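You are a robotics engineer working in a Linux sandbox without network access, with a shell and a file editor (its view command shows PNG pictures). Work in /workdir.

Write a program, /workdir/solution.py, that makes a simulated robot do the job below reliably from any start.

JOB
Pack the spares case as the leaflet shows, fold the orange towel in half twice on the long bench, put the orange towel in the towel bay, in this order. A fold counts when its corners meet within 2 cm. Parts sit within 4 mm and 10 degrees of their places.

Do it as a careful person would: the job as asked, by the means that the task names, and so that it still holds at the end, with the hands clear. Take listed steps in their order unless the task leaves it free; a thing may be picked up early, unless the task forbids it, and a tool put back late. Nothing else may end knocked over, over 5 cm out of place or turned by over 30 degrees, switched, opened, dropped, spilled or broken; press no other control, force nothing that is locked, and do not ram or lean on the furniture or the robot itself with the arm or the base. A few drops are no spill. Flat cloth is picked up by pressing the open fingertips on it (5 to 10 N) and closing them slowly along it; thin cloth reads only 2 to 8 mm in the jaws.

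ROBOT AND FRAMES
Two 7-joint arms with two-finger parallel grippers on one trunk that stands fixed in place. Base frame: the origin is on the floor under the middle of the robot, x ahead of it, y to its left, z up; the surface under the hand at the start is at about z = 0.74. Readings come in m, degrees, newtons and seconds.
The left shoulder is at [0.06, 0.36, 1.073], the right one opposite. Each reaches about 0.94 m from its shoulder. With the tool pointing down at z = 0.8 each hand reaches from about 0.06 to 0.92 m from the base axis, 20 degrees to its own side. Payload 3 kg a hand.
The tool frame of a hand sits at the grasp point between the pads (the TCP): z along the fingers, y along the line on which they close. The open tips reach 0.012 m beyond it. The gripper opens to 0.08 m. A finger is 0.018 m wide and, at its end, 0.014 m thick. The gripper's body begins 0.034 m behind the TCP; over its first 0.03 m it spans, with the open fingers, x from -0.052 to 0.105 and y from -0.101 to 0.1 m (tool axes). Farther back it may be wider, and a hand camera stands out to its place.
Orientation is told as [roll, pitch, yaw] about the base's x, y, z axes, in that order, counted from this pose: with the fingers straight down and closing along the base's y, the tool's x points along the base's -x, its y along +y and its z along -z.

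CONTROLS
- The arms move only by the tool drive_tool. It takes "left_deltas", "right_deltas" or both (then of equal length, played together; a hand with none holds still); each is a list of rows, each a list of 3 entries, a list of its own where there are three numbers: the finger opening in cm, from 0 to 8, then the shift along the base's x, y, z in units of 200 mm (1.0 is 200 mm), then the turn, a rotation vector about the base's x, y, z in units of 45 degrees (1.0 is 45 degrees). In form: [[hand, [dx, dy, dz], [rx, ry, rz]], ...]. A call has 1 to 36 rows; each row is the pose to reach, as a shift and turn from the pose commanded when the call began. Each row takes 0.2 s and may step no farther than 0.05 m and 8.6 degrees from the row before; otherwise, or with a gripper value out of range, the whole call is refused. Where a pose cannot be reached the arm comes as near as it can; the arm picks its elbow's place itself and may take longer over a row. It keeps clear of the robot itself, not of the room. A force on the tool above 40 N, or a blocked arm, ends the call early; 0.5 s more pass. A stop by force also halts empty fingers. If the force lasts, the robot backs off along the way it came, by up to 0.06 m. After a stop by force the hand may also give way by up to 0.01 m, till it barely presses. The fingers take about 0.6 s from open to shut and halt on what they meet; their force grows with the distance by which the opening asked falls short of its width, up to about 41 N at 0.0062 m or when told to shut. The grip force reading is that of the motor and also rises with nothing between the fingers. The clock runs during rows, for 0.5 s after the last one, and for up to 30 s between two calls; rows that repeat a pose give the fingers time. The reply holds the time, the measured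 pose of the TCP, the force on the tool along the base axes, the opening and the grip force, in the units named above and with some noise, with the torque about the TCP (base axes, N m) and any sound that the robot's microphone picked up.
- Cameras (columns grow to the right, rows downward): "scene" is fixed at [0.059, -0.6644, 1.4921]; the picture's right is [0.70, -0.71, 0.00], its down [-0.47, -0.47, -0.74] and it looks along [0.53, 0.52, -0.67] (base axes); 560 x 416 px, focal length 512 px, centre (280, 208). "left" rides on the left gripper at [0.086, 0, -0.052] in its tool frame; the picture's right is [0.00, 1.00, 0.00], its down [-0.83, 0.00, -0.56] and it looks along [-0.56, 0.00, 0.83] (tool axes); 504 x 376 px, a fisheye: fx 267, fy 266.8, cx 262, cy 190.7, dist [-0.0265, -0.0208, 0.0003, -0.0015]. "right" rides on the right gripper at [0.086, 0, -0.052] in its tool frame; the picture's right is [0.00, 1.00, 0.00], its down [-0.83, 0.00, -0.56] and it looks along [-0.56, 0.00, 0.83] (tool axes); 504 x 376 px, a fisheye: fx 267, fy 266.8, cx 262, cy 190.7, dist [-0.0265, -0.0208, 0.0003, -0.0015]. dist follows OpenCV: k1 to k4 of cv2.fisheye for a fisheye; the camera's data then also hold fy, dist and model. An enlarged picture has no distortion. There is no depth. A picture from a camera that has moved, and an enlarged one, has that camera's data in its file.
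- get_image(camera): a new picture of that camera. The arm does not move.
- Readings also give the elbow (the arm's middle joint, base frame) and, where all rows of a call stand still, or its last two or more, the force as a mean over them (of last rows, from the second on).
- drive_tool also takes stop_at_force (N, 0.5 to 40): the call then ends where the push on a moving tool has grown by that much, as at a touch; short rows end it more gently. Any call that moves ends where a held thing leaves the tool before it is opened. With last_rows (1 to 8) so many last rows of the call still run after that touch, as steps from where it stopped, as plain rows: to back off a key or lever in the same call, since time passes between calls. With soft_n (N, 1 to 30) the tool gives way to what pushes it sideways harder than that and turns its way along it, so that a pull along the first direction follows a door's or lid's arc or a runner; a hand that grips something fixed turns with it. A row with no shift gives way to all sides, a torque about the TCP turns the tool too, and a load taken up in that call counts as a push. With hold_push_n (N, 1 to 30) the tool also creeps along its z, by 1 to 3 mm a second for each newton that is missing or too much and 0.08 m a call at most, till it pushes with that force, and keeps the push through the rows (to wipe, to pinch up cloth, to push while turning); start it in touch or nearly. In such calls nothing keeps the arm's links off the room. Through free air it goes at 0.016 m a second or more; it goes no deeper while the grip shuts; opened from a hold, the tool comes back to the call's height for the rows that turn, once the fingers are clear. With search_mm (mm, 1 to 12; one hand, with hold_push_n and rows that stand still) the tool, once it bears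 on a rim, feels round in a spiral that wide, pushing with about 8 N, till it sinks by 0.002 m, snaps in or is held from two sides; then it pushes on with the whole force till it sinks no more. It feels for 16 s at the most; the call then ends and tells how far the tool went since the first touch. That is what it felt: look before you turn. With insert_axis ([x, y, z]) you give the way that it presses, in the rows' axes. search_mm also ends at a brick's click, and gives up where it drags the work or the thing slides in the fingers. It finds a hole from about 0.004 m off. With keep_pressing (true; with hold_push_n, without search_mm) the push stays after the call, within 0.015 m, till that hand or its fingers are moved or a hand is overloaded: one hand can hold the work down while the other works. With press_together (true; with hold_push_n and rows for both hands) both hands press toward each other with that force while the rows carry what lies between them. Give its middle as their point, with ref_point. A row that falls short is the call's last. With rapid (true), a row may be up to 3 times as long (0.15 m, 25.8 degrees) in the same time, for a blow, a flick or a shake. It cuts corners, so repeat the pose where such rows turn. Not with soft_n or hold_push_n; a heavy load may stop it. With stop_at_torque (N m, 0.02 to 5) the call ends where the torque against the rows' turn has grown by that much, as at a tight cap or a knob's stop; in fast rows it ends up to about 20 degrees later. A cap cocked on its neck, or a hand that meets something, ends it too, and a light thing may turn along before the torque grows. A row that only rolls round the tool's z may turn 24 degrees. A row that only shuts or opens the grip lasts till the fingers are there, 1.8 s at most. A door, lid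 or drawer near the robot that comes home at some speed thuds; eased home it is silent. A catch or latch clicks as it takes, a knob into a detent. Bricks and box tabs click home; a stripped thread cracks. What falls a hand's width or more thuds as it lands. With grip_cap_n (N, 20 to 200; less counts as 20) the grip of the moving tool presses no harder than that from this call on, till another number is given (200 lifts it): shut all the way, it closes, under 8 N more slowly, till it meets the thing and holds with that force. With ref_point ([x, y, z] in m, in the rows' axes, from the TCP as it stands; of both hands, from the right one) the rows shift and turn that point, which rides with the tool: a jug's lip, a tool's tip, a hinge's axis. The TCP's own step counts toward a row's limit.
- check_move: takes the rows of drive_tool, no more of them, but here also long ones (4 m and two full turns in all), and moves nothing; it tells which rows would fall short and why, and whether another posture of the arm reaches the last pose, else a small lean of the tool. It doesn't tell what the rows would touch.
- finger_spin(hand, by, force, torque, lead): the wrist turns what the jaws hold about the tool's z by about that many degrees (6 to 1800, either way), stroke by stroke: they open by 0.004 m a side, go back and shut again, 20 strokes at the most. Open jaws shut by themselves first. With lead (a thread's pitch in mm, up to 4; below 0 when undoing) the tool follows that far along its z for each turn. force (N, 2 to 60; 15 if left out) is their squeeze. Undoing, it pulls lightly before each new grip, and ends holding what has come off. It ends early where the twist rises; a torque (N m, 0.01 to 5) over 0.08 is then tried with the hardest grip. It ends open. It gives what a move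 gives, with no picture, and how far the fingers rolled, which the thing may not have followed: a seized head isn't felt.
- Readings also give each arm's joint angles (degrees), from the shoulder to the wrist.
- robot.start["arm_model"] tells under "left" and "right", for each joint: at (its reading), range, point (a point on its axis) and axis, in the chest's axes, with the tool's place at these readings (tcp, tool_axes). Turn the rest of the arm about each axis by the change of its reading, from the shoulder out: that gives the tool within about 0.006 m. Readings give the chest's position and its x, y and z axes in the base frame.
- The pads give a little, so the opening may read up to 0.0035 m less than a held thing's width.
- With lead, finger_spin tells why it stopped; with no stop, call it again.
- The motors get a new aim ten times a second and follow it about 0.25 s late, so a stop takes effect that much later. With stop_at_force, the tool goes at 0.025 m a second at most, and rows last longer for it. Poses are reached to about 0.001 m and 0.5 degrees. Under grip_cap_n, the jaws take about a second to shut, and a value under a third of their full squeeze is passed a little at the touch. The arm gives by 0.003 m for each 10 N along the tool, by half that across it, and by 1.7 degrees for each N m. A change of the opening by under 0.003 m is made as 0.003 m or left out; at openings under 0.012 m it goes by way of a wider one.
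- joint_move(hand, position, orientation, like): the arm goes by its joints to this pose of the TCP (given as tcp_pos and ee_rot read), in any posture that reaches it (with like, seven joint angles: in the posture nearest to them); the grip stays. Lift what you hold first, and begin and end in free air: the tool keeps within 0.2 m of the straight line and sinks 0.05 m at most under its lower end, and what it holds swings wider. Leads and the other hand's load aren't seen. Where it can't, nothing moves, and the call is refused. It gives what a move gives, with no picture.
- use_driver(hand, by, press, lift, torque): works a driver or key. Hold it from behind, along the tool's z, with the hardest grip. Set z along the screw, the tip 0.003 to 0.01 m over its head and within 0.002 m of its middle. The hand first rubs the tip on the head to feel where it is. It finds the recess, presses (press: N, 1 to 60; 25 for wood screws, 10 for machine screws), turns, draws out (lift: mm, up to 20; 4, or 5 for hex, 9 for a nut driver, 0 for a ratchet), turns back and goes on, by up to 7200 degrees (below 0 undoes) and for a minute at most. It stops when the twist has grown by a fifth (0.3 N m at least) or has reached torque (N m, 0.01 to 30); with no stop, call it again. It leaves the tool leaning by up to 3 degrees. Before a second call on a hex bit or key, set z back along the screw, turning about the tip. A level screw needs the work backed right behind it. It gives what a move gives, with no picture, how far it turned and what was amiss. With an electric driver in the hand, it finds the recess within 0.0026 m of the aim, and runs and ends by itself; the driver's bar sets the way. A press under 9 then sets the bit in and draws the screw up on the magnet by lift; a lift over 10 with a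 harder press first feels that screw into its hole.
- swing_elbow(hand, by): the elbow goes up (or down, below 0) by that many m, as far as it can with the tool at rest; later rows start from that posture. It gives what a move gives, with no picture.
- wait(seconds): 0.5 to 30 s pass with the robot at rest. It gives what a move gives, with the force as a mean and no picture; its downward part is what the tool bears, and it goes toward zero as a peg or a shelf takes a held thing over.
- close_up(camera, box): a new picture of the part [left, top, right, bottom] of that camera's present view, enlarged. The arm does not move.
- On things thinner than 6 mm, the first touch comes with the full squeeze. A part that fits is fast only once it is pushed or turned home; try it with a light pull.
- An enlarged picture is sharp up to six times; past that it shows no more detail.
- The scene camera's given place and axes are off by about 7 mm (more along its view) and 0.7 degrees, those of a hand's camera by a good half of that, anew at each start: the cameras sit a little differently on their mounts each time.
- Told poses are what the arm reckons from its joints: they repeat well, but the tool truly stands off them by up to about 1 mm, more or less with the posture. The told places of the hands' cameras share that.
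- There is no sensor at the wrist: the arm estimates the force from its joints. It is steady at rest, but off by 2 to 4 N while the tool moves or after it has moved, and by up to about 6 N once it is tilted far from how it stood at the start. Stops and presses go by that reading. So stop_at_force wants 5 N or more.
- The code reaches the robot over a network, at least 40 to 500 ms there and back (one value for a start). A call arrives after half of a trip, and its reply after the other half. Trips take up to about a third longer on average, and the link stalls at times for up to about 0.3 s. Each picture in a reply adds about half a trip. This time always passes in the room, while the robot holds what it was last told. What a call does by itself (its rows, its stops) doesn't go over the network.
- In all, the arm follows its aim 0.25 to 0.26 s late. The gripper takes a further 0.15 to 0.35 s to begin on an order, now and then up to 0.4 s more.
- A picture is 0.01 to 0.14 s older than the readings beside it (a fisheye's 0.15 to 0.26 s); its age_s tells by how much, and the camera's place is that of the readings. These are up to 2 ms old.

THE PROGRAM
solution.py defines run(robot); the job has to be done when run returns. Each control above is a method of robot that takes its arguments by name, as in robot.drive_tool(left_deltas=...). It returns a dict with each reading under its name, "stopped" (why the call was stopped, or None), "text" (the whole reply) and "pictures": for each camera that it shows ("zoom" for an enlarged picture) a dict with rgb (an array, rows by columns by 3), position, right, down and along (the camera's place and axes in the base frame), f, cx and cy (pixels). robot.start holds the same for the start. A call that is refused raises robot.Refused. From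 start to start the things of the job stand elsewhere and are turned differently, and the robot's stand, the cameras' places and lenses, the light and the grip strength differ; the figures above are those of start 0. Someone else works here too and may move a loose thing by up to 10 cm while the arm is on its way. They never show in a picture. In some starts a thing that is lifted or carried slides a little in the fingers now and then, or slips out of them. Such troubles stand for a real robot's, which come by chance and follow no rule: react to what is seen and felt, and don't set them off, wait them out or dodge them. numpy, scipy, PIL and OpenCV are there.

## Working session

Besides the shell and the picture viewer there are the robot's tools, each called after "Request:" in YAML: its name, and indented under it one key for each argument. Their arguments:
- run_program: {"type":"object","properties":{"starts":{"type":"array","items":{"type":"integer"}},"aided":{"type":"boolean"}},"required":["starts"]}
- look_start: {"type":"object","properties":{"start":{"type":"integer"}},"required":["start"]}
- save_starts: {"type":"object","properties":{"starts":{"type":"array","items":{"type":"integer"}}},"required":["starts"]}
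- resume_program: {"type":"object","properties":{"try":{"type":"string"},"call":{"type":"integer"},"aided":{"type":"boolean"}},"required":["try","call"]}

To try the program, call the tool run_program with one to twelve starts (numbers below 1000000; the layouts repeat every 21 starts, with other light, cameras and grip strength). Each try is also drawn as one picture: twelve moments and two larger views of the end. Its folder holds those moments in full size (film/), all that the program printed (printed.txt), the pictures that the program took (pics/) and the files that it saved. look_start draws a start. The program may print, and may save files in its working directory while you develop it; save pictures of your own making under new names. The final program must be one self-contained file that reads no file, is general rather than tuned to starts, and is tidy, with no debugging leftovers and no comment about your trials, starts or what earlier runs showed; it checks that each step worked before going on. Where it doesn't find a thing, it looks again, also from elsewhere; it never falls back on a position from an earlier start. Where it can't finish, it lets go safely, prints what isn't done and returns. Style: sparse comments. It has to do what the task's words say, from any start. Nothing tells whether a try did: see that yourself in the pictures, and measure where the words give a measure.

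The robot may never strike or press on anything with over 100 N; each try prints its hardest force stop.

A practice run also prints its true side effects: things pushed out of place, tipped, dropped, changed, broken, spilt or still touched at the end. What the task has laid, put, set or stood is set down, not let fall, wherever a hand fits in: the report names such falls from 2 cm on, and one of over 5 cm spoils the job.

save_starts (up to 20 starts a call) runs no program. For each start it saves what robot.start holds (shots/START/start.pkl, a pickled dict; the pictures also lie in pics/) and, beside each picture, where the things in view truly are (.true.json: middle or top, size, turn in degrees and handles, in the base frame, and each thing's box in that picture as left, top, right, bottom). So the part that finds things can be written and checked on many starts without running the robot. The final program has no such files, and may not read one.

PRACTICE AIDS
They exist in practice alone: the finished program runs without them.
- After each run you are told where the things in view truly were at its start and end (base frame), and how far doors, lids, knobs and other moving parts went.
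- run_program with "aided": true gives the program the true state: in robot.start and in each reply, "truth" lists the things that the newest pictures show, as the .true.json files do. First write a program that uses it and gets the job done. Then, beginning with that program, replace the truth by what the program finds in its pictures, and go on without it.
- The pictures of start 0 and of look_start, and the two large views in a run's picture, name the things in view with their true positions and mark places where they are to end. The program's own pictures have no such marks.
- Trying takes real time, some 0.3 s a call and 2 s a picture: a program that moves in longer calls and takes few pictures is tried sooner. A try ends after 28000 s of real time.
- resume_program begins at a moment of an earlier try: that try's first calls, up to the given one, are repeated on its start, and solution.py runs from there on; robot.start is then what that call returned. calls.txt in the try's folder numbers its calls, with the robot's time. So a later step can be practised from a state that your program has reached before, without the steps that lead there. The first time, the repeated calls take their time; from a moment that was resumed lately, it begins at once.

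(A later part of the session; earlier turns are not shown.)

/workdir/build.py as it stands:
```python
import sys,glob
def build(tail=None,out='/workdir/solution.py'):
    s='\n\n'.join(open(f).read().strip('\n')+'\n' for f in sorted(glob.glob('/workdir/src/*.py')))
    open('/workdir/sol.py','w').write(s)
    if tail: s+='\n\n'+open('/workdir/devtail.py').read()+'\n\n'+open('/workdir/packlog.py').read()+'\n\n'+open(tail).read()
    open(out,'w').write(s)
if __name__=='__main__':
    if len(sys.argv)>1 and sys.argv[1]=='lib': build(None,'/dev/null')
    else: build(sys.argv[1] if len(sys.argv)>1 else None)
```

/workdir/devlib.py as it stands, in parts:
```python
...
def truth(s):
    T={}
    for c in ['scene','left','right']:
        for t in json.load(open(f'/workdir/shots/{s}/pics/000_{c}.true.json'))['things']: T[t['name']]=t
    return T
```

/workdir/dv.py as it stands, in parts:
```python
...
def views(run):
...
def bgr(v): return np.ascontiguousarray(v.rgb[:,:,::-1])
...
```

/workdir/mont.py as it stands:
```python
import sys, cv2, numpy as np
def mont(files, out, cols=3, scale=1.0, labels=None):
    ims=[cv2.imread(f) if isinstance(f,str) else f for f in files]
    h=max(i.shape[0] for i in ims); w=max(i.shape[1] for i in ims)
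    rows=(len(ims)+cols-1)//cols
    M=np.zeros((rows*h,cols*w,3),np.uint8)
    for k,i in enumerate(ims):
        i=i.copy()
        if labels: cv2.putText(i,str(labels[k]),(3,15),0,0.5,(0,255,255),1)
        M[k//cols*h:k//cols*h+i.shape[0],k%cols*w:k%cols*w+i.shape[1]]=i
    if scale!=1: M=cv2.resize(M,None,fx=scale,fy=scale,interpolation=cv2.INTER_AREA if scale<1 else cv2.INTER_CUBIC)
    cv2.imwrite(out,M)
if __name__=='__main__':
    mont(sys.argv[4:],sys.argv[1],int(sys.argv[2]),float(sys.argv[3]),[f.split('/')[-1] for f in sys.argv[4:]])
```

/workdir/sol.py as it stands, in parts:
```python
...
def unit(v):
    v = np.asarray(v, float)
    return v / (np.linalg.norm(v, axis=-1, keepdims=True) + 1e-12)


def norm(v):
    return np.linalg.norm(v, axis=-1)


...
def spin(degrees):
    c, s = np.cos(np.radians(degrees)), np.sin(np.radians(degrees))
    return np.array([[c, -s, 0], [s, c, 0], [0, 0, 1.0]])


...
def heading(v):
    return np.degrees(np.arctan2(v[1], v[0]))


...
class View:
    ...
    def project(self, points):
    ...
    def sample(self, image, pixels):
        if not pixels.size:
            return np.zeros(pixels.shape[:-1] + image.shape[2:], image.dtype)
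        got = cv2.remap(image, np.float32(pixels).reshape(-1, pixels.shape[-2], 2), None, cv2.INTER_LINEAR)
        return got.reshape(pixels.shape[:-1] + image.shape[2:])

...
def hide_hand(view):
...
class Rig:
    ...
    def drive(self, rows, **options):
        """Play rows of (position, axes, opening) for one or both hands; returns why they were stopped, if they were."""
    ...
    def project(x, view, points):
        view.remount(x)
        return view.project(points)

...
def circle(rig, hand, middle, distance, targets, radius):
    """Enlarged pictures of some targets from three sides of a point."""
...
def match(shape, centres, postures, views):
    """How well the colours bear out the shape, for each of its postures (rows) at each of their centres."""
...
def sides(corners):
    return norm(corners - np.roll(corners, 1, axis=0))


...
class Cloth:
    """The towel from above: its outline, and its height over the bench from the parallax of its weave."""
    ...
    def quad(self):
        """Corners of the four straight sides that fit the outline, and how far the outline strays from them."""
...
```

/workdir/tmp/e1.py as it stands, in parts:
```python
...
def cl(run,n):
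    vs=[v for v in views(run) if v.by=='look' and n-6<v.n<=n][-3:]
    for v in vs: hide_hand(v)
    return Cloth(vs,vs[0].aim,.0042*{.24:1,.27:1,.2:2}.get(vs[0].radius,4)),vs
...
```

```bash
cd /workdir && sed -n 1,448p src/00_core.py
```

```text
"""Pack the spares case, fold the orange towel twice and lay it in the towel bay."""
import copy
import itertools
from typing import NamedTuple

import cv2
import numpy as np
from scipy import ndimage
from scipy.optimize import least_squares, minimize
from scipy.spatial.transform import Rotation

BENCH = 0.74
UP = np.array([0.0, 0.0, 1.0])
DOWNWARD = np.diag([-1.0, 1.0, -1.0])
SIDE = {"left": 1, "right": -1}
OTHER = {"left": "right", "right": "left"}
SHOULDER = {hand: np.array([0.06, 0.36 * side, 1.073]) for hand, side in SIDE.items()}
LENS, SIGHT = np.array([0.086, 0.0, -0.052]), np.array([-0.56, 0.0, 0.83])
TIP = 0.012
SAFE, TALLEST = 0.9, 0.825
ORIGIN = np.zeros(3), np.eye(3)
PLAY = 0.0045


class Trouble(Exception):
    """A step did not come off."""


# A picture that shows nothing of use can also end in an error of the arithmetic.
FAULTS = Trouble, ValueError, IndexError, ArithmeticError, cv2.error


# ---------------------------------------------------------------- geometry

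def unit(v):
    v = np.asarray(v, float)
    return v / (np.linalg.norm(v, axis=-1, keepdims=True) + 1e-12)


def norm(v):
    return np.linalg.norm(v, axis=-1)


def wrap(degrees):
    return (degrees + 180.0) % 360.0 - 180.0


def turn(vector):
    return Rotation.from_rotvec(np.reshape(vector, (-1, 3))).as_matrix().reshape(*np.shape(vector), 3)


def spin(degrees):
    c, s = np.cos(np.radians(degrees)), np.sin(np.radians(degrees))
    return np.array([[c, -s, 0], [s, c, 0], [0, 0, 1.0]])


def lean(degrees):
    c, s = np.cos(np.radians(degrees)), np.sin(np.radians(degrees))
    return np.array([[c, 0, s], [0, 1.0, 0], [-s, 0, c]])


def tool(yaw, pitch=0.0):
    """Tool axes; a positive pitch raises the camera's side."""
    return spin(yaw) @ lean(pitch) @ DOWNWARD


def heading(v):
    return np.degrees(np.arctan2(v[1], v[0]))


def bearing(degrees):
    return spin(degrees)[:, 0]


def at(xy, z):
    return np.array([xy[0], xy[1], z], float)


def angle(a, b):
    return np.degrees(np.arccos(np.clip(np.sum(unit(a) * unit(b), -1), -1, 1)))


def swing(a, b):
    """The rotation vector of the shortest turn from direction a to b."""
    axis = np.cross(a, b)
    if norm(axis) < 1e-9:
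        axis = np.cross(a, [0.6, 0.8, 0.0])
    return unit(axis) * np.radians(angle(a, b))


def turn_between(Ra, Rb):
    return Rotation.from_matrix(Rb @ Ra.T).as_rotvec()


def yaw_and_tilt(R):
    tilt = swing(-UP, R[:, 2])
    return heading(-(turn(-tilt) @ R)[:, 0]), tilt


# ---------------------------------------------------------------- pictures

class View:
    """A picture with the place of its camera."""

    def __init__(self, data, mount=np.zeros(6)):
        self.data = data
        self.rgb = np.ascontiguousarray(data["rgb"])
        self.shape = self.rgb.shape[:2]
        self.focal = np.array([data["f"], data.get("fy", data["f"])], float)
        self.centre = np.array([data["cx"], data["cy"]], float) - 0.5
        self.dist = data["dist"] if data.get("model") == "fisheye" else None
        u, _, vt = np.linalg.svd(np.array([data["right"], data["down"], data["along"]], float).T)
        self.told = np.array(data["position"], float), u @ vt
        self.hidden = np.zeros(self.shape, bool)
        self.maps = {}
        self.remount(mount)

    def remount(self, mount):
        position, axes = self.told
        self.eye = position + axes @ mount[:3]
        self.axes = axes @ turn(mount[3:])

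    def project(self, points):
        c = (np.asarray(points) - self.eye) @ self.axes
        if self.dist is None:
            return self.centre + self.focal * c[..., :2] / np.maximum(c[..., 2:], 1e-3)
        r = np.hypot(c[..., 0], c[..., 1]) + 1e-12
        t = np.minimum(np.arctan2(r, c[..., 2]), 1.4)
        bent = t * (1 + sum(k * t ** (2 * i + 2) for i, k in enumerate(self.dist)))
        return self.centre + self.focal * c[..., :2] * (bent / r)[..., None]

    def on_plane(self, z):
        """For an enlarged picture: the points at a height that its pixels show."""
        u, v = np.meshgrid(np.arange(self.shape[1]), np.arange(self.shape[0]))
        rays = np.dstack([(np.dstack([u, v]) - self.centre) / self.focal, np.ones(self.shape)]) @ self.axes.T
        return self.eye + rays * (z - self.eye[2]) / np.minimum(rays[..., 2:], -0.05)

    def inside(self, pixels, border=0):
        return ((pixels >= border) & (pixels <= np.array(self.shape[::-1]) - 1 - border)).all(-1)

    def sample(self, image, pixels):
        if not pixels.size:
            return np.zeros(pixels.shape[:-1] + image.shape[2:], image.dtype)
        got = cv2.remap(image, np.float32(pixels).reshape(-1, pixels.shape[-2], 2), None, cv2.INTER_LINEAR)
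        return got.reshape(pixels.shape[:-1] + image.shape[2:])

    def colour(self):
        if "colour" not in self.maps:
            self.maps["colour"] = cv2.GaussianBlur(np.float32(self.rgb), (0, 0), 0.8) / 255
        return self.maps["colour"]

    def tone(self):
        """Log ratios of red and of blue to green, and log brightness."""
        if "tone" not in self.maps:
            r, g, b = cv2.split(np.log(self.colour() + 0.02))
            self.maps["tone"] = cv2.merge([r - g, b - g, (r + g + b) / 3])
        return self.maps["tone"]

    def cover(self, *hulls):
        """The pixels within the convex hulls of sets of points."""
        mask = np.zeros(self.shape, np.uint8)
        for points in hulls:
            if ((points - self.eye) @ self.axes[:, 2]).min() > 0.005:
                cv2.fillConvexPoly(mask, cv2.convexHull(np.int32(self.project(points).clip(-9e3, 9e3))), 1)
        return mask > 0

    def sees(self, pixels, border=2):
        return self.inside(pixels, border) & (self.sample(self.hidden.view(np.uint8), pixels) == 0)


# ---------------------------------------------------------------- the arms

def box_corners(low, high):
    return np.array(list(itertools.product(*zip(low, high))))


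def hand_boxes(opening):
    """The gripper as boxes (low corner, high corner) in the tool frame; the four of the fingers come first."""
    g = opening / 2
    return np.array([
        [[-0.009, g, -0.012], [0.009, g + 0.0155, TIP]],
        [[-0.009, -g - 0.0155, -0.012], [0.009, -g, TIP]],
        [[-0.011, g + 0.004, -0.036], [0.011, g + 0.027, -0.010]],
        [[-0.011, -g - 0.027, -0.036], [0.011, -g - 0.004, -0.010]],
        [[-0.021, -0.103, -0.070], [0.021, 0.103, -0.034]],
        [[-0.032, -0.105, -0.130], [0.032, 0.105, -0.065]],
        [[-0.052, -0.018, -0.086], [-0.020, 0.018, -0.044]],
        [[0.076, -0.016, -0.087], [0.101, 0.016, -0.054]],
        [[0.076, -0.016, -0.087], [0.113, 0.016, -0.068]],
        [[0.020, -0.008, -0.102], [0.085, 0.008, -0.070]],
        [[-0.050, -0.050, -0.290], [0.050, 0.050, -0.110]],
        [[-0.066, -0.090, -0.160], [0.066, 0.090, -0.115]],
    ])


def hand_gaps(p, R, opening, points):
    """For stacks of poses: how far each box of the hand is from the nearest of some points."""
    points = points[norm(points - p.mean(0)) < 0.32 + norm(p - p.mean(0)).max()]
    boxes = hand_boxes(opening)
    if not len(points):
        return np.ones((len(p), len(boxes)))
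    local = np.float32((points - p[:, None]) @ R)
    gaps = []
    for low, high in np.float32(boxes):
        x, y, z = (np.maximum(low[k] - local[..., k], local[..., k] - high[k]) for k in range(3))
        outside = np.sqrt(np.maximum(x, 0) ** 2 + np.maximum(y, 0) ** 2 + np.maximum(z, 0) ** 2)
        gaps.append((outside + np.minimum(np.maximum(np.maximum(x, y), z), 0)).min(1))
    return np.array(gaps).T


def hide_hand(view):
    p, R = view.tool
    g = view.opening / 2
    pad = box_corners([-0.0095, g - 0.0007, -0.007], [0.0095, g + 0.0157, TIP])
    link = np.r_[box_corners([-0.01, g + 0.007, -0.007], [0.01, g + 0.017, -0.005]),
                 box_corners([-0.012, g + 0.017, -0.026], [0.012, g + 0.028, -0.021])]
    root = box_corners([-0.012, g + 0.011, -0.04], [0.012, g + 0.028, -0.021])
    body = [box_corners([-0.025, y, -0.06], [0.024, y + 0.03, -0.033]) for y in np.arange(-0.105, 0.1, 0.03)]
    pieces = [piece * [1, side, 1] for piece in (pad, link, root) for side in (1, -1)] + body
    view.hidden = view.cover(*[piece @ R.T + p for piece in pieces])


def posture(hand, p, R):
    """Wrist, elbow and joints 5 to 7 of an arm with its elbow up, for stacks of tool poses."""
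    shoulder = SHOULDER[hand]
    upper, fore = 0.3266, 0.3928
    z = R[..., 2]
    flange = p - 0.207 * z
    out = unit((flange - shoulder) * [1, 1, 0])
    offset = unit(np.cross(z, np.cross(out, UP)))
    for _ in range(8):
        wrist = flange - 0.088 * offset
        span = norm(wrist - shoulder)
        line = unit(wrist - shoulder)
        across = unit(np.cross(UP, line))
        over = np.cross(line, across)
        s = np.clip(span, 0.1, upper + fore - 1e-3)
        a = np.arccos((upper ** 2 + s ** 2 - fore ** 2) / (2 * upper * s))[..., None]
        b = np.arccos((fore ** 2 + s ** 2 - upper ** 2) / (2 * fore * s))[..., None] + 0.2116
        forearm = np.cos(b) * line - np.sin(b) * over
        offset = unit(offset + unit(forearm - np.sum(forearm * z, -1, keepdims=True) * z))
    elbow = shoulder + upper * (np.cos(a) * line + np.sin(a) * over)
    hinge = np.cross(offset, z)
    q7 = np.degrees(np.arctan2(np.sum(offset * R[..., 1], -1), -np.sum(offset * R[..., 0], -1)))
    return wrist, elbow, span, angle(hinge, across), angle(forearm, z), wrap(SIDE[hand] * -q7 + 45) - 45


def strain(hand, p, R, nearest=0.3):
    """How awkward tool poses are for an arm: 0 is easy, 1 and more is out of reach."""
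    _, _, span, q5, q6, q7 = posture(hand, p, R)
    return np.max([(span - 0.62) / 0.09, 1 + (nearest - span) / 0.1, (q5 - 45) / 70, (29 - q6) / 32, (q6 - 115) / 40,
                   (np.abs(q7 + 45) - 115) / 42, 0 * span], axis=0)


def arms_apart(left, right):
    """The room between the forearms and wrists of the two arms, for stacks of their tool poses."""
    t = np.linspace(0, 1, 7)[:, None]
    links = []
    for hand, (p, R) in zip(SIDE, (left, right)):
        wrist, elbow, tip, z = (v[..., None, :] for v in (*posture(hand, p, R)[:2], p, R[..., 2]))
        links.append(np.concatenate([elbow + t * (wrist - elbow), tip - (0.14 + 0.12 * t) * z], -2))
    return norm(links[0][..., None, :] - links[1][..., None, :, :]).min((-1, -2)) - 0.11


def leaning(hand, p, R, degrees):
    """Tool axes with the fingers leaning away from the shoulder, which stretches the reach."""
    axis = np.cross(unit((p - SHOULDER[hand]) * [1, 1, 0]), UP)
    return turn(np.radians(degrees) * axis) @ R


def eased(hand, p, R, limit=0.7):
    """The tool's axes, leaning no more than the reach calls for."""
    leans = np.array(sorted(range(-24, 40, 3), key=abs))
    options = leaning(hand, p, R, leans[:, None])
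    load = strain(hand, np.tile(p, (len(options), 1)), options)
    return options[np.argmin(np.maximum(load, limit) + 0.003 * np.abs(leans))]


def viewpoint(hand, eye, target, yaw):
    """The easiest tool pose, turned little from a yaw, with the camera at an eye and facing a target; and its cost."""
    yaws = np.arange(0, 360, 15)
    R = np.array([turn(swing(tool(y) @ SIGHT, target - eye)) @ tool(y) for y in yaws])
    p = eye - R @ LENS
    cost = np.maximum(strain(hand, p, R), 0.5) + 0.001 * np.abs(wrap(yaws - yaw)) + 0.004 * angle(R[..., 2], -UP)
    return (p[cost.argmin()], R[cost.argmin()]), cost.min()


def route(hand, start, end, t):
    """Poses at the fractions t of the way between two, turning so that the wrist stays within its range."""
    (yaw0, tilt0), (yaw1, tilt1) = yaw_and_tilt(start[1]), yaw_and_tilt(end[1])
    middle0, middle1 = (heading(p - SHOULDER[hand]) - 45 * SIDE[hand] for p in (start[0], end[0]))
    wound0, wound1 = SIDE[hand] * (posture(hand, *map(np.array, zip(start, end)))[-1] + 45)
    sweep = (wound1 + wrap(yaw1 - middle1 - wound1)) - (wound0 + wrap(yaw0 - middle0 - wound0)) + wrap(middle1 - middle0)
    if abs(sweep) > 335 and norm((end[0] - start[0])[:2]) < 0.1:
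        sweep = wrap(sweep)
    t = np.asarray(t)[:, None]
    R = turn(tilt0 + t * (tilt1 - tilt0)) @ turn(np.radians(yaw0 + t * sweep) * UP) @ DOWNWARD
    return start[0] + t * (end[0] - start[0]), R


def rows_needed(hand, start, end):
    _, R = route(hand, start, end, np.linspace(0, 1, 13))
    turning = np.degrees(norm(Rotation.from_matrix(R[1:] @ R[:-1].transpose(0, 2, 1)).as_rotvec())).max() * 12
    return max(norm(end[0] - start[0]) / 0.048, turning / 8.2)


class Rig:
    """The robot's controls in terms of poses in the base frame."""

    def __init__(self, robot):
        self.robot = robot
        self.now = robot.start
        self.asked = {hand: 0.08 for hand in SIDE}
        self.mount = {hand: np.zeros(6) for hand in SIDE}
        self.lens = {}
        for hand in SIDE:
            data = robot.start["pictures"][hand]
            p, R = self.pose(hand)
            local = {key: R.T @ data[key] for key in ("right", "down", "along")}
            self.lens[hand] = View({**data, **local, "position": R.T @ (data["position"] - p)})

    def pose(self, hand):
        R = Rotation.from_euler("xyz", self.now[hand + "_ee_rot"], degrees=True).as_matrix() @ DOWNWARD
        return np.array(self.now[hand + "_tcp_pos"], float), R

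    def opening(self, hand):
        return self.now[hand + "_opening"]

    def wait(self, seconds):
        self.now = self.robot.wait(seconds=seconds)

    def drive(self, rows, **options):
        """Play rows of (position, axes, opening) for one or both hands; returns why they were stopped, if they were."""
        count = len(next(iter(rows.values())))
        for first in range(0, count, 36):
            deltas = {}
            for hand, poses in rows.items():
                p0, R0 = poses[first - 1][:2] if first else self.pose(hand)
                deltas[hand + "_deltas"] = [
                    [float(np.clip(g * 100, 0, 8)), ((p - p0) / 0.2).tolist(),
                     (np.degrees(turn_between(R0, R)) / 45).tolist()] for p, R, g in poses[first:first + 36]]
                self.asked[hand] = poses[first:first + 36][-1][2]
            try:
                self.now = self.robot.drive_tool(**deltas, **options)
            except self.robot.Refused as refusal:
                raise Trouble(f"a move was refused ({refusal})") from None
            if self.now["stopped"] or "out of reach" in self.now["text"]:
                return self.now["stopped"] or "out of reach"
        return None

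    def move_both(self, stops, grip=None, pace=1.0, rest=0, **options):
        """Move hands through as many stops each, in step."""
        rows = {hand: [] for hand in stops}
        paths = [[self.pose(hand), *stops[hand]] for hand in stops]
        for legs in zip(*[list(zip(path, path[1:])) for path in paths]):
            count = int(max(rows_needed(hand, *leg) for hand, leg in zip(stops, legs)) / pace) + 1
            for hand, leg in zip(stops, legs):
                g = self.asked[hand] if grip is None else grip
                rows[hand] += [(p, R, g) for p, R in zip(*route(hand, *leg, np.arange(1, count + 1) / count))]
        return self.drive({hand: poses + poses[-1:] * rest for hand, poses in rows.items()}, **options)

    def move(self, hand, *stops, **options):
        return self.move_both({hand: stops}, **options)

    def go(self, stops, **options):
        """Like move_both, for free air: a move that is cut short is an error."""
        stopped = self.move_both(stops, **options)
        if stopped:
            raise Trouble(f"a move was cut short ({stopped})")

    def over(self, hand, height=SAFE):
        p, R = self.pose(hand)
        return at(p, max(p[2], height)), R

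    def park(self, *hands):
        """Take empty hands up and out to their sides, with the elbows up."""
        homes = {hand: (np.array([0.4, 0.63 * SIDE[hand], 1.05]), tool(0)) for hand in hands}
        away = [hand for hand in hands if self.miss(hand, *homes[hand]) > 0.02]
        if away and self.move_both({hand: [self.over(hand), homes[hand]] for hand in away}):
            for hand in away:
                self.move(hand, self.over(hand))
                self.move(hand, homes[hand])
        for hand in away:
            bent = np.abs(self.now[hand + "_joint angles"])[[2, 4]].max() > 65
            if (bent or self.miss(hand, *homes[hand]) > 0.02) and not self.unwind(hand, *homes[hand]):
                raise Trouble(f"the {hand} arm cannot be parked")

    def unwind(self, hand, p, R):
        """Go by the joints to a pose, with the elbow up and a little outward; whether the arm could."""
        wrist, *_, q7 = posture(hand, p, R)
        like = [-SIDE[hand] * heading(wrist - SHOULDER[hand]) - 24, 30, 22, 115, -20, 40, q7 + 14]
        angles = Rotation.from_matrix(R @ DOWNWARD).as_euler("xyz", degrees=True)
        try:
            self.now = self.robot.joint_move(hand=hand, position=p.tolist(), orientation=angles.tolist(),
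                                             like=[float(q) for q in like])
        except self.robot.Refused:
            return False
        return True

    def untwist(self, hand):
        """Put an empty arm right if its wrist has got wound the other way round."""
        if abs(self.now[hand + "_joint angles"][6] - posture(hand, *self.pose(hand))[-1]) > 100:
            self.move(hand, self.over(hand))
            p = self.pose(hand)[0] + 0.03 * UP
            self.unwind(hand, p, tool(heading(p - SHOULDER[hand])))

    def gather(self, poses, grip):
        """Bring both hands near some poses, a little to their own sides, with the elbows out of each other's way."""
        spots = {hand: at(p, SAFE + 0.02) + [0, 0.07 * SIDE[hand], 0] for hand, (p, _) in poses.items()}
        wide = {hand: (p, eased(hand, p, poses[hand][1])) for hand, p in spots.items()}
        self.move_both({hand: [self.over(hand), wide[hand]] for hand in SIDE}, grip)
        for hand in SIDE:
            if not 3 < self.now[hand + "_joint angles"][2] < 70 or self.miss(hand, *wide[hand]) > 0.02:
                self.unwind(hand, *wide[hand])

    def set_grip(self, hands, openings, **options):
        return self.drive({hand: [(*self.pose(hand), g) for g in openings] for hand in hands}, **options)

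    def miss(self, hand, p, R):
        """How far the hand is from a pose, in m, with a degree counted as a millimetre."""
        p0, R0 = self.pose(hand)
        return max(norm(p - p0), np.degrees(norm(turn_between(R0, R))) / 1000)

    def face(self, hand, eye, target, yaw=None):
        """Bring an empty hand's camera to an eye, or as near as the arm reaches."""
        self.untwist(hand)
        pose, _ = viewpoint(hand, eye, target, yaw_and_tilt(self.pose(hand)[1])[0] if yaw is None else yaw)
        stopped = self.move(hand, self.over(hand), pose, grip=0.08, rest=2)
        if stopped == "out of reach":
            self.wait(0.5)
        elif stopped:
            raise Trouble(f"a move was cut short ({stopped})")

    def look(self, hand, centre=None, radius=None):
        """A picture from a hand's camera: the whole of it, or enlarged about a point."""
        p, R = self.pose(hand)
        if centre is None:
            data = self.robot.get_image(camera=hand)["pictures"][hand]
        else:
            lens = self.lens[hand]
            local = R.T @ (centre - p)
            half = int(np.clip(lens.focal[0] * np.arctan(radius / norm(local - lens.eye)), 42, 150))
            u, v = np.clip(lens.project(local), half, np.array(lens.shape[::-1]) - half).astype(int).tolist()
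            data = self.robot.close_up(camera=hand, box=[u - half, v - half, u + half, v + half])["pictures"]["zoom"]
        view = View(data, self.mount[hand])
        view.hand, view.tool, view.opening = hand, (p, R), self.opening(hand)
        hide_hand(view)
        return view
```

```bash
cd /workdir && cat tmp/fp3.py; cat src/30_site.py; cat exp_l1.py; cat runs/083_*/log.txt | cut -c1-150 | tail -30
```

```text
import sys,time; sys.path.insert(0,'/workdir')
from dv import *
from sol import *
for s in (eval(sys.argv[1]) if len(sys.argv)>1 else LAYOUTS):
    run,site,M=pickle.load(open('/workdir/tmp/sites.pkl','rb'))[s]
    site.parts={sh:site.seat(sh) for sh in SHAPES}; site.towel=np.zeros((1,3)); t=time.time(); tw=Towel(None,site); t=time.time()-t
    sq=lambda c,l: c+.275/2**.5*np.array([bearing(l+45+90*k) for k in range(4)])
    c,(arcs,low)=tw.plan_folds(sq(tw.home,tw.line)); rng=np.random.default_rng(0); out=[]
    for k in (1,-1):
        e,l=tw.lay_end(k,.235,.275,.245,.05); m=e-.0945*bearing(l-90*k)
        J=[tw.plan_folds(sq(m+at(rng.normal(0,.007,2),0),l+rng.normal(0,2)))[0] for _ in range(5)]
        out.append((np.round((m-tw.home)[:2]*1000).astype(int).tolist(),round(l-tw.line),np.round(np.sort(J),2)[[0,2,4]].tolist()))
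    print(s,'%.0fs'%t,tw.home[:2].round(2),round(tw.line),'room %.3f'%site.room(Slab(tw.home,tw.line,(.1375,.1375)).border(0)).min(),'%.2f'%c,'way',round(heading(low.mean(0)-tw.home)),*out,flush=True)
# ---------------------------------------------------------------- the bench and what stands on it

BENCH_HALF, BOARD_HALF, CASE_HALF, LEAFLET_HALF = (0.95, 0.399), (0.08, 0.155), (0.098, 0.176), (0.21, 0.095)
BOARD_TOP, FLOOR, FOAM, RIM = BENCH + 0.008, BENCH + 0.005, BENCH + 0.017, BENCH + 0.03
BAY, FOAM_MIDDLE, FOAM_HALF = np.array([0, 0.082, FLOOR]), np.array([0, -0.091, 0]), np.array([0.094, 0.08])


class Slab:
    """A rectangle on the bench; its own frame keeps the base frame's heights."""

    def __init__(self, centre, yaw, half):
        self.centre, self.yaw, self.half = at(centre, 0), yaw, np.array(half)
        self.axes = spin(yaw)

    def world(self, points):
        return np.asarray(points) @ self.axes.T + self.centre

    def local(self, points):
        return (points - self.centre) @ self.axes

    def distance(self, points):
        d = np.abs(self.local(points)[..., :2]) - self.half
        return norm(np.maximum(d, 0)) + np.minimum(d.max(-1), 0)

    def corners(self, z):
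        return self.world(box_corners([*-self.half, z], [*self.half, z]))

    def border(self, z, spacing=0.008):
        return self.world(rounded_box(*self.half, 0.002, spacing)[0] + z * UP)


class Site:
    """Where things are. The case's y points to its towel bay, the bench's and the leaflet's away from the robot."""

    def __init__(self, bench, board, case, leaflet, wood):
        self.bench, self.board, self.case, self.leaflet, self.wood = bench, board, case, leaflet, wood
        self.parts = {}
        self.towel = np.zeros((0, 3))

    def seat(self, shape):
        """A shape in its pocket."""
        return Part(shape, self.case.world(at(shape.pocket, FLOOR + shape.height / 2)), self.case.axes)

    def seated(self, part):
        seat = self.seat(part.shape)
        askew = 0 if part.shape.round else 90 - abs(90 - angle(part.axes[:, 0], seat.axes[:, 0]))
        return norm(part.centre - seat.centre) < 0.005 and max(part.tilt(), askew) < 7

    def leaflet_face(self):
        return self.leaflet.world([[x, -0.095 + 0.134 * t, BENCH + 0.265 * t]
                                   for x in np.linspace(-0.21, 0.21, 22) for t in np.linspace(0, 1, 16)])

    def leaflet_hull(self):
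        return self.leaflet.world([[x, y, z] for x in (-0.225, 0.225)
                                   for y, z in ((-0.105, BENCH), (0.11, BENCH), (0.04, BENCH + 0.28))])

    def obstacles(self):
        divider = [[x, -0.009, RIM] for x in np.arange(-0.09, 0.1, 0.008)]
        points = [self.case.border(RIM), self.case.border(RIM - 0.012), self.case.world(divider)]
        points += [Slab(self.board.centre, self.board.yaw, self.board.half - inset).border(BOARD_TOP) for inset in (0, 0.02)]
        if self.leaflet:
            points.append(self.leaflet_face())
        return np.concatenate(points + [part.skin() for part in self.parts.values()])

    def room(self, points):
        """The distance to the nearest thing that stands on the bench, or to its edge."""
        slabs = [slab.distance(points) for slab in (self.board, self.case, self.leaflet) if slab]
        return np.min(slabs + [-self.bench.distance(points)], axis=0)

    def spots(self, spacing=0.015):
        """A grid of free points on the bench in front of the robot."""
        grid = np.array([[x, y, BENCH] for x in np.arange(0.3, 0.85, spacing) for y in np.arange(-0.4, 0.3, spacing)])
        return grid[self.room(grid) > 0.03]
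exec(open('/workdir/exp_u.py').read().split('class Strip')[0])
def run(robot):
    robot=spy(robot); rig=Rig(robot); site=true_site(robot); site.towel=np.zeros((1,3)); tw=Towel(rig,site)
    ends=[]; f=tw.lay_end; tw.lay_end=lambda *a: (ends.append(f(*a)),ends[-1])[1]
    T=Towel.TRAIL
    for near,tail in nextpar():
        tw.TRAIL=T[:3]+tuple((a/1000,b/1000) for a,b in tail)
        C=cs(robot); o=np.argsort(C[:,0]*(1 if near else -1)); a,b=C[o[:2]]
        if np.cross(b-a,C.mean(0)-a)[2]<0: a,b=b,a
        w=unit((b-a)*[1,1,0]); n=np.cross(UP,w)
        holds=[(at(a+.02*w+.03*n,BENCH),w),(at(b-.02*w+.03*n,BENCH),-w)]
        plan=tw.pinch_poses(holds,.04)
        if not plan: log('no plan'); continue
        poses,swap=plan
        if tw.pinch(poses,.04,.008): tw.lay(-swap,.235)
        C=cs(robot); e,line=ends[-1]; way=bearing(line+90*swap); F=np.array([way,np.cross(UP,way),UP]).T
        log(near,tail,_tc(),'corners',((C[o]-e)@F*1000).round()[:,:2].tolist(),'centre',((np.array(robot.T['orange towel']['centre'])-e)@F*1000).round())
        shot(robot,np.array(robot.T['orange towel']['centre']),110)
[4] HOME (array([ 1., -0.,  1.]), np.float64(90.0))
[7]   unwind left True [ 47   1 -26 142   1  37 -68] -> [ 47   1 -26 143   1  37 -68] 1.8s
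[8]   unwind right True [ 36   2 -14 141   1  37 -70] -> [-12   3  34 141  -2  37 -67] 2.5s
[13]   lift True [('l', [0.498, 0.123], 0.0041), ('r', [0.503, -0.109], 0.0043)]
[13]   lay to [ 1. -0.] 90 sense -1 span 0.23
[19] 1 [(18, 42), (30, 22), (0, 21)] TRUE d [267 268 269 279 383 383] z [3 3 3 3] corners [[41.0, -134.0], [40.0, 134.0], [-226.0, -142.0], [-229.0, 1
[23]   unwind left True [ 43  21 -27 116  14  45 -81] -> [ -8  22  27 116 -13  45 -63] 2.5s
[28]   lift True [('l', [0.631, 0.112], 0.0041), ('r', [0.634, -0.127], 0.0038)]
[28]   lay to [ 1. -0.] 90 sense 1 span 0.23
[33] 0 [(18, 42), (30, 22), (0, 21)] TRUE d [267 268 274 278 381 388] z [4 3 3 3] corners [[31.0, -135.0], [28.0, 133.0], [-243.0, -144.0], [-239.0, 1
[41]   lift True [('l', [0.436, 0.104], 0.0046), ('r', [0.432, -0.133], 0.0041)]
[41]   lay to [ 1. -0.] 90 sense -1 span 0.23
[46] 1 [(30, 45), (45, 22), (0, 20)] TRUE d [265 267 268 277 380 382] z [3 3 3 3] corners [[42.0, 131.0], [41.0, -136.0], [-224.0, -140.0], [-226.0, 1
[54]   lift True [('l', [0.629, 0.11], 0.0043), ('r', [0.631, -0.127], 0.0046)]
[54]   lay to [ 1. -0.] 90 sense 1 span 0.23
[59] 0 [(60, 50), (25, 24), (0, 20)] TRUE d [246 265 266 278 373 373] z [3 4 4 3] corners [[39.0, -122.0], [38.0, 124.0], [-227.0, 140.0], [-227.0, -1
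[67]   lift True [('l', [0.448, 0.11], 0.0041), ('r', [0.448, -0.126], 0.0043)]
[67]   lay to [ 1. -0.] 90 sense -1 span 0.23
[72] 1 [(60, 50), (25, 24), (0, 20)] TRUE d [270 270 271 275 383 385] z [3 3 3 3] corners [[45.0, -134.0], [43.0, 136.0], [-226.0, -137.0], [-227.0, 1
[80]   lift True [('l', [0.631, 0.107], 0.0043), ('r', [0.632, -0.128], 0.0043)]
[80]   lay to [ 1. -0.] 90 sense 1 span 0.23
[85] 0 [(30, 45), (45, 22), (0, 20)] TRUE d [251 268 268 278 369 383] z [3 7 5 3] corners [[24.0, -132.0], [42.0, 135.0], [-227.0, -138.0], [-226.0, 1
```

```bash
cd /workdir && cat > tmp/gs.py <<'E'
import glob,ast,re
rows=[]
for f in sorted(glob.glob('/workdir/runs/*/drive.txt')):
    L=[]
    for l in open(f):
        m=re.match(r"(\d+) ([\d.]+) \d+ (\[\(.*?\]\)\]) (\{.*?\})(.*)",l)
        if m:
            try: L.append((int(m.group(1)),ast.literal_eval(m.group(3)),m.group(4),m.group(5)))
            except Exception: pass
    for i,(n,H,o,s) in enumerate(L[:-4]):
        if 'hold_push_n' in o and 'search' not in o:
            for h in L[i+1][1]:
                if .001<h[5]<.0056 and h[2][2]>.768:
                    # follow
                    lost=False;zmax=0
                    for n2,H2,o2,s2 in L[i+2:i+6]:
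                        g=[x for x in H2 if x[0]==h[0]]
                        if not g or g[0][5]>.02: break
                        zmax=max(zmax,g[0][2][2])
                        if g[0][5]<.0012: lost=True
                    rows.append((h[5],h[6],lost,zmax,f[14:25],n,h[0],len(H)))
import numpy as np
R=[r for r in rows if r[3]>.9 or r[2]]
for lo,hi in ((0,3),(3,3.5),(3.5,3.8),(3.8,4.1),(4.1,4.5),(4.5,5.7)):
    for a,b in ((0,8),(8,15),(15,99)):
        S=[r for r in R if lo<=r[0]*1000<hi and a<=r[1]<b]
        if S: print(lo,hi,'g',a,b,len(S),'lost',sum(r[2] for r in S),[r[4:] for r in S if r[2]][:5])
E
python3 tmp/gs.py
```

```text
0 3 g 15 99 2 lost 0 []
3 3.5 g 0 8 3 lost 0 []
3 3.5 g 8 15 2 lost 0 []
3 3.5 g 15 99 5 lost 0 []
3.5 3.8 g 15 99 4 lost 0 []
3.8 4.1 g 0 8 2 lost 1 [('085_start15', 366, 'l', 2)]
3.8 4.1 g 8 15 1 lost 0 []
3.8 4.1 g 15 99 16 lost 0 []
4.1 4.5 g 0 8 3 lost 0 []
4.1 4.5 g 8 15 3 lost 0 []
4.1 4.5 g 15 99 98 lost 0 []
4.5 5.7 g 0 8 13 lost 0 []
4.5 5.7 g 8 15 5 lost 0 []
4.5 5.7 g 15 99 12 lost 0 []
```

```bash
cd /workdir && cat dv.py | head -60; cat tmp/e1.py | head -40; grep -c 'LOOK' runs/*/log.txt | grep -v ':0'
```

```text
import pickle, glob, cv2, numpy as np
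from mont import mont
import sol
def folder(run): return run if run.startswith('/') else sorted(glob.glob('/workdir/runs/'+run+'*'),key=len)[0]
def views(run):
    run=folder(run)
    out=[]; f=open(run+'/views.pkl','rb')
    while True:
        try: r=pickle.load(f)
        except EOFError: break
        d=r['data']; d['rgb']=cv2.imdecode(d['rgb'],1); v=sol.View(d,r['mount'])
        v.mount=r['mount']; v.hand,v.tool,v.opening,v.n,v.truth,v.by,v.aim,v.radius=r['hand'],r['tool'],r['opening'],r['n'],r['truth'],r['by'],r['centre'],r['radius']
        out.append(v)
    return out
def bgr(v): return np.ascontiguousarray(v.rgb[:,:,::-1])
def shape_of(name): return [s for s in sol.SHAPES if name.endswith(s.name)][0]
def overlay(part,v,size=200,half=None,draw=True):
    d=sol.norm(v.eye-part.centre); half=half or max(part.shape.height/2,part.shape.radius)*1.25+.004; h=v.focal[0]*half/d
    u=v.project(part.centre); k=size/2/h
    im=cv2.warpAffine(bgr(v),np.array([[k,0,size/2-k*u[0]],[0,k,size/2-k*u[1]]]),(size,size),flags=cv2.INTER_CUBIC)
    if draw:
      P,_=part.outline(v.eye)
      for q in (v.project(part.world(P))-u)*k+size/2: cv2.circle(im,(int(q[0]*16),int(q[1]*16)),10,(0,255,0) if part.shape.key!='green' else (0,0,255),-1,cv2.LINE_AA,4)
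    return im
def calibrated(s,run='010'):
    V=views(f'/workdir/runs/{run}_start{s}')
    for h,ks in (('left',(2,4,6)),('right',(3,5,7))):
        m,_=sol.fit_mount([V[k] for k in ks])
        for v in V:
            if v.hand==h: v.remount(m); sol.hide_hand(v); v.mount=m
    return V
def topview(v,P=None,half=.24,size=300,marks=True):
    P=v.aim if P is None else P; g=np.linspace(half,-half,size); X,Y=np.meshgrid(P[0]+g,P[1]+g,indexing='ij')
    im=np.ascontiguousarray(v.sample(bgr(v),v.project(np.dstack([X,Y,0*X+.746]))))
    if marks and 'orange towel' in v.truth:
        for k,c in enumerate(v.truth['orange towel']['own_corners']):
            q=v.eye+(c-v.eye)*(v.eye[2]-.746)/(v.eye[2]-c[2]); cv2.circle(im,(int((P[1]+half-q[1])/2/half*size),int((P[0]+half-q[0])/2/half*size)),3,(0,255,0) if c[2]<.746 else (255,0,0),1)
    return im
def clothpic(c,v,size=400,half=.24):
    im=topview(v,c.centre,half,size); P=c.centre
    px=lambda q: (int((P[1]+half-q[1])/2/half*size),int((P[0]+half-q[0])/2/half*size))
    g=np.linspace(half,-half,size); X,Y=np.meshgrid(P[0]+g,P[1]+g,indexing='ij'); W=np.dstack([X,Y])
    H=cv2.applyColorMap(np.uint8((c.read(c.height,W)/.03).clip(0,1)*255),cv2.COLORMAP_JET)*c.read(c.mask,W)[...,None]
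    for k in c.corners:
        for w,l in zip(k.ways,k.lengths): cv2.line(H,px(k.point),px(k.point+w*l),(255,255,255) if k.score>.3 else (110,110,110),1)
        cv2.putText(H,'%.2f'%k.score,px(k.point-.02*k.inward+[0,.02,0]),0,.4,(255,255,255),1)
    cv2.putText(H,'%.4f %s'%(c.area,c.whole),(3,12),0,.4,(255,255,255),1)
    return np.hstack([im,H])
def cloths(run,by='look'):
    V=[v for v in views(run) if v.by==by]
    for v in V: sol.hide_hand(v)
    return [(sol.Cloth(V[i:i+3],V[i].aim,.0042*{.24:1,.27:1,.2:2}.get(V[i].radius,4)),V[i+2]) for i in range(0,len(V)-2,3)]
def tsite(T):
    S=lambda n,half,k='centre': sol.Slab(T[n][k],T[n]['yaw'],half) if n in T else None
    return sol.Site(S('long bench',sol.BENCH_HALF,'top'),S('spares board',sol.BOARD_HALF),S('yellow spares case',sol.CASE_HALF),S('spares leaflet',sol.LEAFLET_HALF),{})

def surveyed(run):
    V=views(run); M={}
    for h in sol.SIDE:
        M[h],sup=sol.fit_mount([v for v in V[:6] if v.hand==h])
import sys; sys.path.insert(0,'/workdir')
from dv import *
from sol import *
ims=[];labs=[]
def cl(run,n):
    vs=[v for v in views(run) if v.by=='look' and n-6<v.n<=n][-3:]
    for v in vs: hide_hand(v)
    return Cloth(vs,vs[0].aim,.0042*{.24:1,.27:1,.2:2}.get(vs[0].radius,4)),vs
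if __name__=='__main__':
  for a in sys.argv[1:]:
    run,n=a.split(':'); c,vs=cl(run,int(n)); C=np.array(vs[-1].truth['orange towel']['own_corners']); top=C[C[:,2].argmax()]
    g=np.linspace(.05,-.05,250); X,Y=np.meshgrid(top[0]+g,top[1]+g,indexing='ij'); W=np.dstack([X,Y,0*X+top[2]+.003])
    for v in vs:
        im=np.ascontiguousarray(v.sample(bgr(v),v.project(W))); cv2.circle(im,(125,125),2,(0,255,0),-1); ims.append(im); labs.append(a)
    H=cv2.applyColorMap(np.uint8((c.read(c.height,W)/.04).clip(0,1)*255),cv2.COLORMAP_JET); ims.append(H); labs.append('')
    g=np.linspace(.11,-.11,250); X,Y=np.meshgrid(c.centre[0]+g,c.centre[1]+g,indexing='ij'); W=np.dstack([X,Y])
    ims.append(cv2.applyColorMap(np.uint8((c.read(c.height,W)/.04).clip(0,1)*255),cv2.COLORMAP_JET)*c.read(c.mask,W)[...,None]); labs.append('%.0f %.0f %.0f'%tuple(np.percentile(c.height[ndimage.binary_erosion(c.mask,iterations=12)]*1000,[50,80,95])))
  mont(ims,'/workdir/tmp/o.png',5,1.1,labs)
runs/058_start1/log.txt:8
runs/058_start10/log.txt:27
runs/058_start8/log.txt:15
runs/059_start10/log.txt:10
runs/059_start15/log.txt:14
runs/059_start8/log.txt:18
runs/072_start9/log.txt:4
runs/080_start9/log.txt:2
runs/081_start9/log.txt:2
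runs/082_start15/log.txt:26
runs/082_start4/log.txt:7
runs/085_start14/log.txt:21
runs/085_start15/log.txt:19
```

```bash
cd /workdir && python3 build.py lib && cat > tmp/cd.py <<'E'
import sys; sys.path.insert(0,'/workdir')
from dv import *
from sol import *
import os
def build(run):
    f='/workdir/tmp/cl_%s.pkl'%run
    if os.path.exists(f): return pickle.load(open(f,'rb'))
    V=[v for v in views(run) if v.by=='look']; out=[]
    for v in V: hide_hand(v)
    for i in range(0,len(V)-2,3):
        vs=V[i:i+3]; L={.24:1,.27:1,.2:2}.get(vs[0].radius,4); e0=[v.eye.copy() for v in vs]
        try: c=Cloth(vs,vs[0].aim,.0042*L)
        except Trouble: continue
        out.append(dict(run=run,n=vs[2].n,L=L,hand=vs[0].hand,outline=c.outline,quad=c.quad(),corners=[(k.point,k.ways,k.lengths,k.score) for k in c.corners],true=np.array(vs[2].truth['orange towel']['own_corners']),eyes=np.array([v.eye for v in vs]),shift=np.array([v.eye for v in vs])-e0,centre=c.centre,height=np.int8(c.height*1000)*c.mask,origin=c.origin))
    pickle.dump(out,open(f,'wb')); return out
RUNS='058_start1 058_start10 058_start8 059_start10 059_start15 059_start8 072_start9 082_start15 082_start4 085_start14 085_start15'.split()
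if __name__=='__main__':
    for r in RUNS[int(sys.argv[1])::2]: print(r,len(build(r)),flush=True)
E
(python3 tmp/cd.py 0 & python3 tmp/cd.py 1; wait) 2>&1 | tail -12
cat > tmp/cd2.py <<'E'
from cd import *
for r in RUNS:
    for d in build(r):
        q,stray=d['quad']; T=d['true']
        if d['L']==1 and stray<.012 and sides(q).min()>.25 and T[:,2].max()<.751:
            T=T[norm(q[:,None,:2]-T[:,:2]).argmin(1)]
            P=np.array([k[0] for k in d['corners']]); P=P[norm(q[:,None]-P).argmin(1)]
            out=unit((T-T.mean(0))*[1,1,0]); 
            e=(q-T)[:,:2]*1000; f=(P-T)[:,:2]*1000
            fr=spin(heading(d['centre']-d['eyes'].mean(0)))[:2,:2]
            def st(e):
                m=e.mean(0); g=((e-m)*out[:,:2]).sum(1).mean(); return '%5.1f %5.1f out %4.1f res %4.1f'%(*(m@fr),g,norm(e-m-g*out[:,:2]).max())
            print(r,d['n'],d['hand'][0],'quad',st(e),'| local',st(f),'shift %.1f'%(norm(d['shift']).max()*1000))
E
cd tmp && python3 cd2.py
```

```text
058_start1 8
058_start8 15
058_start10 27
059_start15 14
059_start10 10
072_start9 4
082_start4 7
059_start8 18
085_start15 19
082_start15 26
085_start14 21
058_start1 309 r quad   3.6   4.1 out  5.5 res  7.8 | local   4.0   2.7 out  1.6 res  2.1 shift 0.9
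058_start10 300 r quad   0.6   0.8 out  3.7 res  7.2 | local   0.1   1.3 out -0.1 res  1.3 shift 0.6
058_start10 367 r quad   3.0   2.9 out  4.1 res  2.3 | local   0.5   1.2 out  0.5 res  1.2 shift 0.3
058_start10 467 r quad   0.6   0.0 out  3.6 res  8.3 | local   1.0   1.7 out  0.8 res  2.5 shift 0.3
058_start10 581 r quad   3.0   2.9 out  4.2 res  4.1 | local   0.6   1.9 out  0.2 res  2.4 shift 0.4
058_start8 487 r quad   2.2  -2.5 out  2.8 res 10.3 | local  -1.1   0.6 out -0.0 res  1.8 shift 0.1
058_start8 503 r quad  -1.1   0.0 out  3.6 res  3.9 | local  -0.9  -0.8 out  0.1 res  1.5 shift 0.3
059_start10 80 r quad   1.4   1.6 out  2.5 res  6.9 | local   1.8   2.4 out -0.3 res  1.9 shift 0.9
059_start15 153 r quad   2.7  -2.5 out  1.7 res  3.8 | local   2.9   0.3 out -0.3 res  1.6 shift 1.8
059_start15 205 r quad   0.8   2.9 out  5.5 res  6.6 | local   2.9   0.1 out -0.3 res  2.3 shift 2.3
059_start15 222 r quad   3.5   1.6 out  5.2 res  7.1 | local   2.9  -0.2 out -0.2 res  2.0 shift 2.1
059_start15 257 r quad   1.5  -0.7 out  3.3 res  3.8 | local   2.9  -0.1 out -0.0 res  1.1 shift 1.8
072_start9 11 r quad   2.5  -0.7 out  1.8 res  4.1 | local   1.9  -0.0 out -0.3 res  1.6 shift 0.4
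082_start15 286 r quad   0.3  -2.1 out  3.6 res  7.7 | local   0.7  -0.4 out -0.4 res  1.9 shift 0.7
082_start15 320 r quad  -1.1  -2.7 out  4.0 res  5.8 | local  -0.4   0.7 out  0.1 res  2.0 shift 0.4
082_start15 337 r quad  -1.2  -2.6 out  3.3 res  5.2 | local   0.2   0.5 out -0.0 res  1.4 shift 0.3
082_start15 423 r quad   3.2  -1.2 out  5.7 res  6.5 | local   0.7   0.4 out  0.2 res  2.1 shift 0.5
082_start15 440 r quad  -0.7   0.9 out  4.2 res  9.8 | local   0.9  -0.1 out  0.1 res  2.6 shift 0.4
082_start15 458 r quad  -0.1  -2.3 out  3.9 res  4.3 | local   0.6  -0.1 out  0.2 res  1.8 shift 0.3
082_start15 475 r quad  -1.9   1.5 out  5.3 res  6.9 | local   0.2  -0.4 out  0.2 res  1.7 shift 0.3
082_start15 518 r quad   3.7  -0.1 out  5.5 res  5.6 | local   1.0   0.2 out  0.1 res  2.8 shift 0.7
082_start15 586 r quad  -0.7   0.2 out  4.1 res  5.1 | local   0.1   0.2 out -0.6 res  1.6 shift 0.5
082_start15 604 r quad   3.2  -0.6 out  5.3 res  6.5 | local  -0.0  -0.7 out -0.0 res  2.6 shift 0.8
082_start15 621 r quad  -0.7  -0.3 out  4.4 res  5.8 | local   0.6   0.3 out  0.0 res  1.7 shift 0.4
082_start15 638 r quad   3.5  -1.3 out  5.4 res  6.6 | local   1.1   0.0 out  0.2 res  1.6 shift 0.6
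082_start15 655 r quad   0.1  -0.1 out  4.3 res  6.0 | local   0.5  -0.1 out -0.0 res  1.6 shift 0.4
082_start4 661 r quad  -1.1   2.0 out  3.7 res  9.3 | local   0.5  -1.2 out  0.2 res  0.9 shift 0.2
085_start14 269 r quad   0.6   1.5 out  4.7 res  3.4 | local   1.0  -0.9 out  0.2 res  0.4 shift 0.2
085_start14 286 r quad   3.9  -0.4 out  2.8 res  5.3 | local   1.3  -2.1 out -0.4 res  2.3 shift 1.1
085_start14 352 r quad   3.3  -1.9 out  3.0 res  3.8 | local   2.4  -0.8 out  0.8 res  2.4 shift 0.3
085_start14 384 r quad  -1.0  -0.9 out  3.7 res  6.7 | local   0.9  -1.0 out  0.5 res  1.3 shift 0.3
085_start14 401 r quad   2.4   0.4 out  3.5 res  9.8 | local   0.4  -1.9 out -0.2 res  1.2 shift 0.3
085_start14 493 r quad  -0.5  -2.4 out  4.4 res  4.6 | local   0.5  -0.6 out -0.3 res  3.1 shift 0.3
085_start14 511 r quad   1.1  -4.1 out  3.4 res  8.0 | local   2.0  -0.8 out  0.1 res  1.3 shift 0.2
085_start14 528 r quad   0.4  -1.2 out  4.2 res  5.9 | local   0.8  -0.9 out -0.9 res  1.8 shift 0.4
085_start14 546 r quad  -0.5  -0.6 out  2.1 res  5.6 | local   1.5  -0.6 out  0.1 res  1.4 shift 0.1
085_start14 563 r quad   1.4  -1.8 out  3.7 res  5.6 | local   0.8  -1.3 out -0.7 res  2.1 shift 0.3
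085_start15 427 r quad  -0.3   4.4 out  3.5 res 10.4 | local  -0.5   0.1 out -0.3 res  3.0 shift 0.5
085_start15 521 r quad  -3.6  -0.6 out  3.2 res  5.1 | local   0.8  -0.9 out -0.4 res  3.8 shift 0.5
```

```bash
cd /workdir && cat > tmp/e3.py <<'E'
from e1 import *
ims=[];labs=[]
for a in sys.argv[1:]:
    run,n=a.split(':'); c,vs=cl(run,int(n)); C=np.array(vs[-1].truth['orange towel']['own_corners'])
    groups=[]
    for k in range(4):
        if not any(k in g for g in groups): groups.append([j for j in range(4) if norm((C[j]-C[k])[:2])<.06])
    for g_ in groups:
        m=C[g_].mean(0); z=C[g_,2].max()+.003
        g=np.linspace(.035,-.035,210); X,Y=np.meshgrid(m[0]+g,m[1]+g,indexing='ij'); W=np.dstack([X,Y,0*X+z])
        px=lambda q: (int((m[1]+.035-q[1])*3000),int((m[0]+.035-q[0])*3000))
        for v in vs:
            im=np.ascontiguousarray(v.sample(bgr(v),v.project(W)))
            for p in C[g_]: cv2.circle(im,px(v.eye+(p-v.eye)*(v.eye[2]-z)/(v.eye[2]-p[2])),2,(0,255,0) if p[2]<.746 else (255,0,0),-1)
            if v is vs[-1]:
                for k in c.corners: cv2.circle(im,px(k.point),4,(255,255,255),1)
            ims.append(im); labs.append(a[:3]+a[9:])
mont(ims,'/workdir/tmp/o.png',6,1.15,labs)
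E
cd tmp && python3 e3.py 072_start9:28 082_start4:675 085_start14:415 085_start15:442 085_start15:538 072_start9:44 085_start14:427 085_start15:457 080_start9:25
```

```text
(no output)
```

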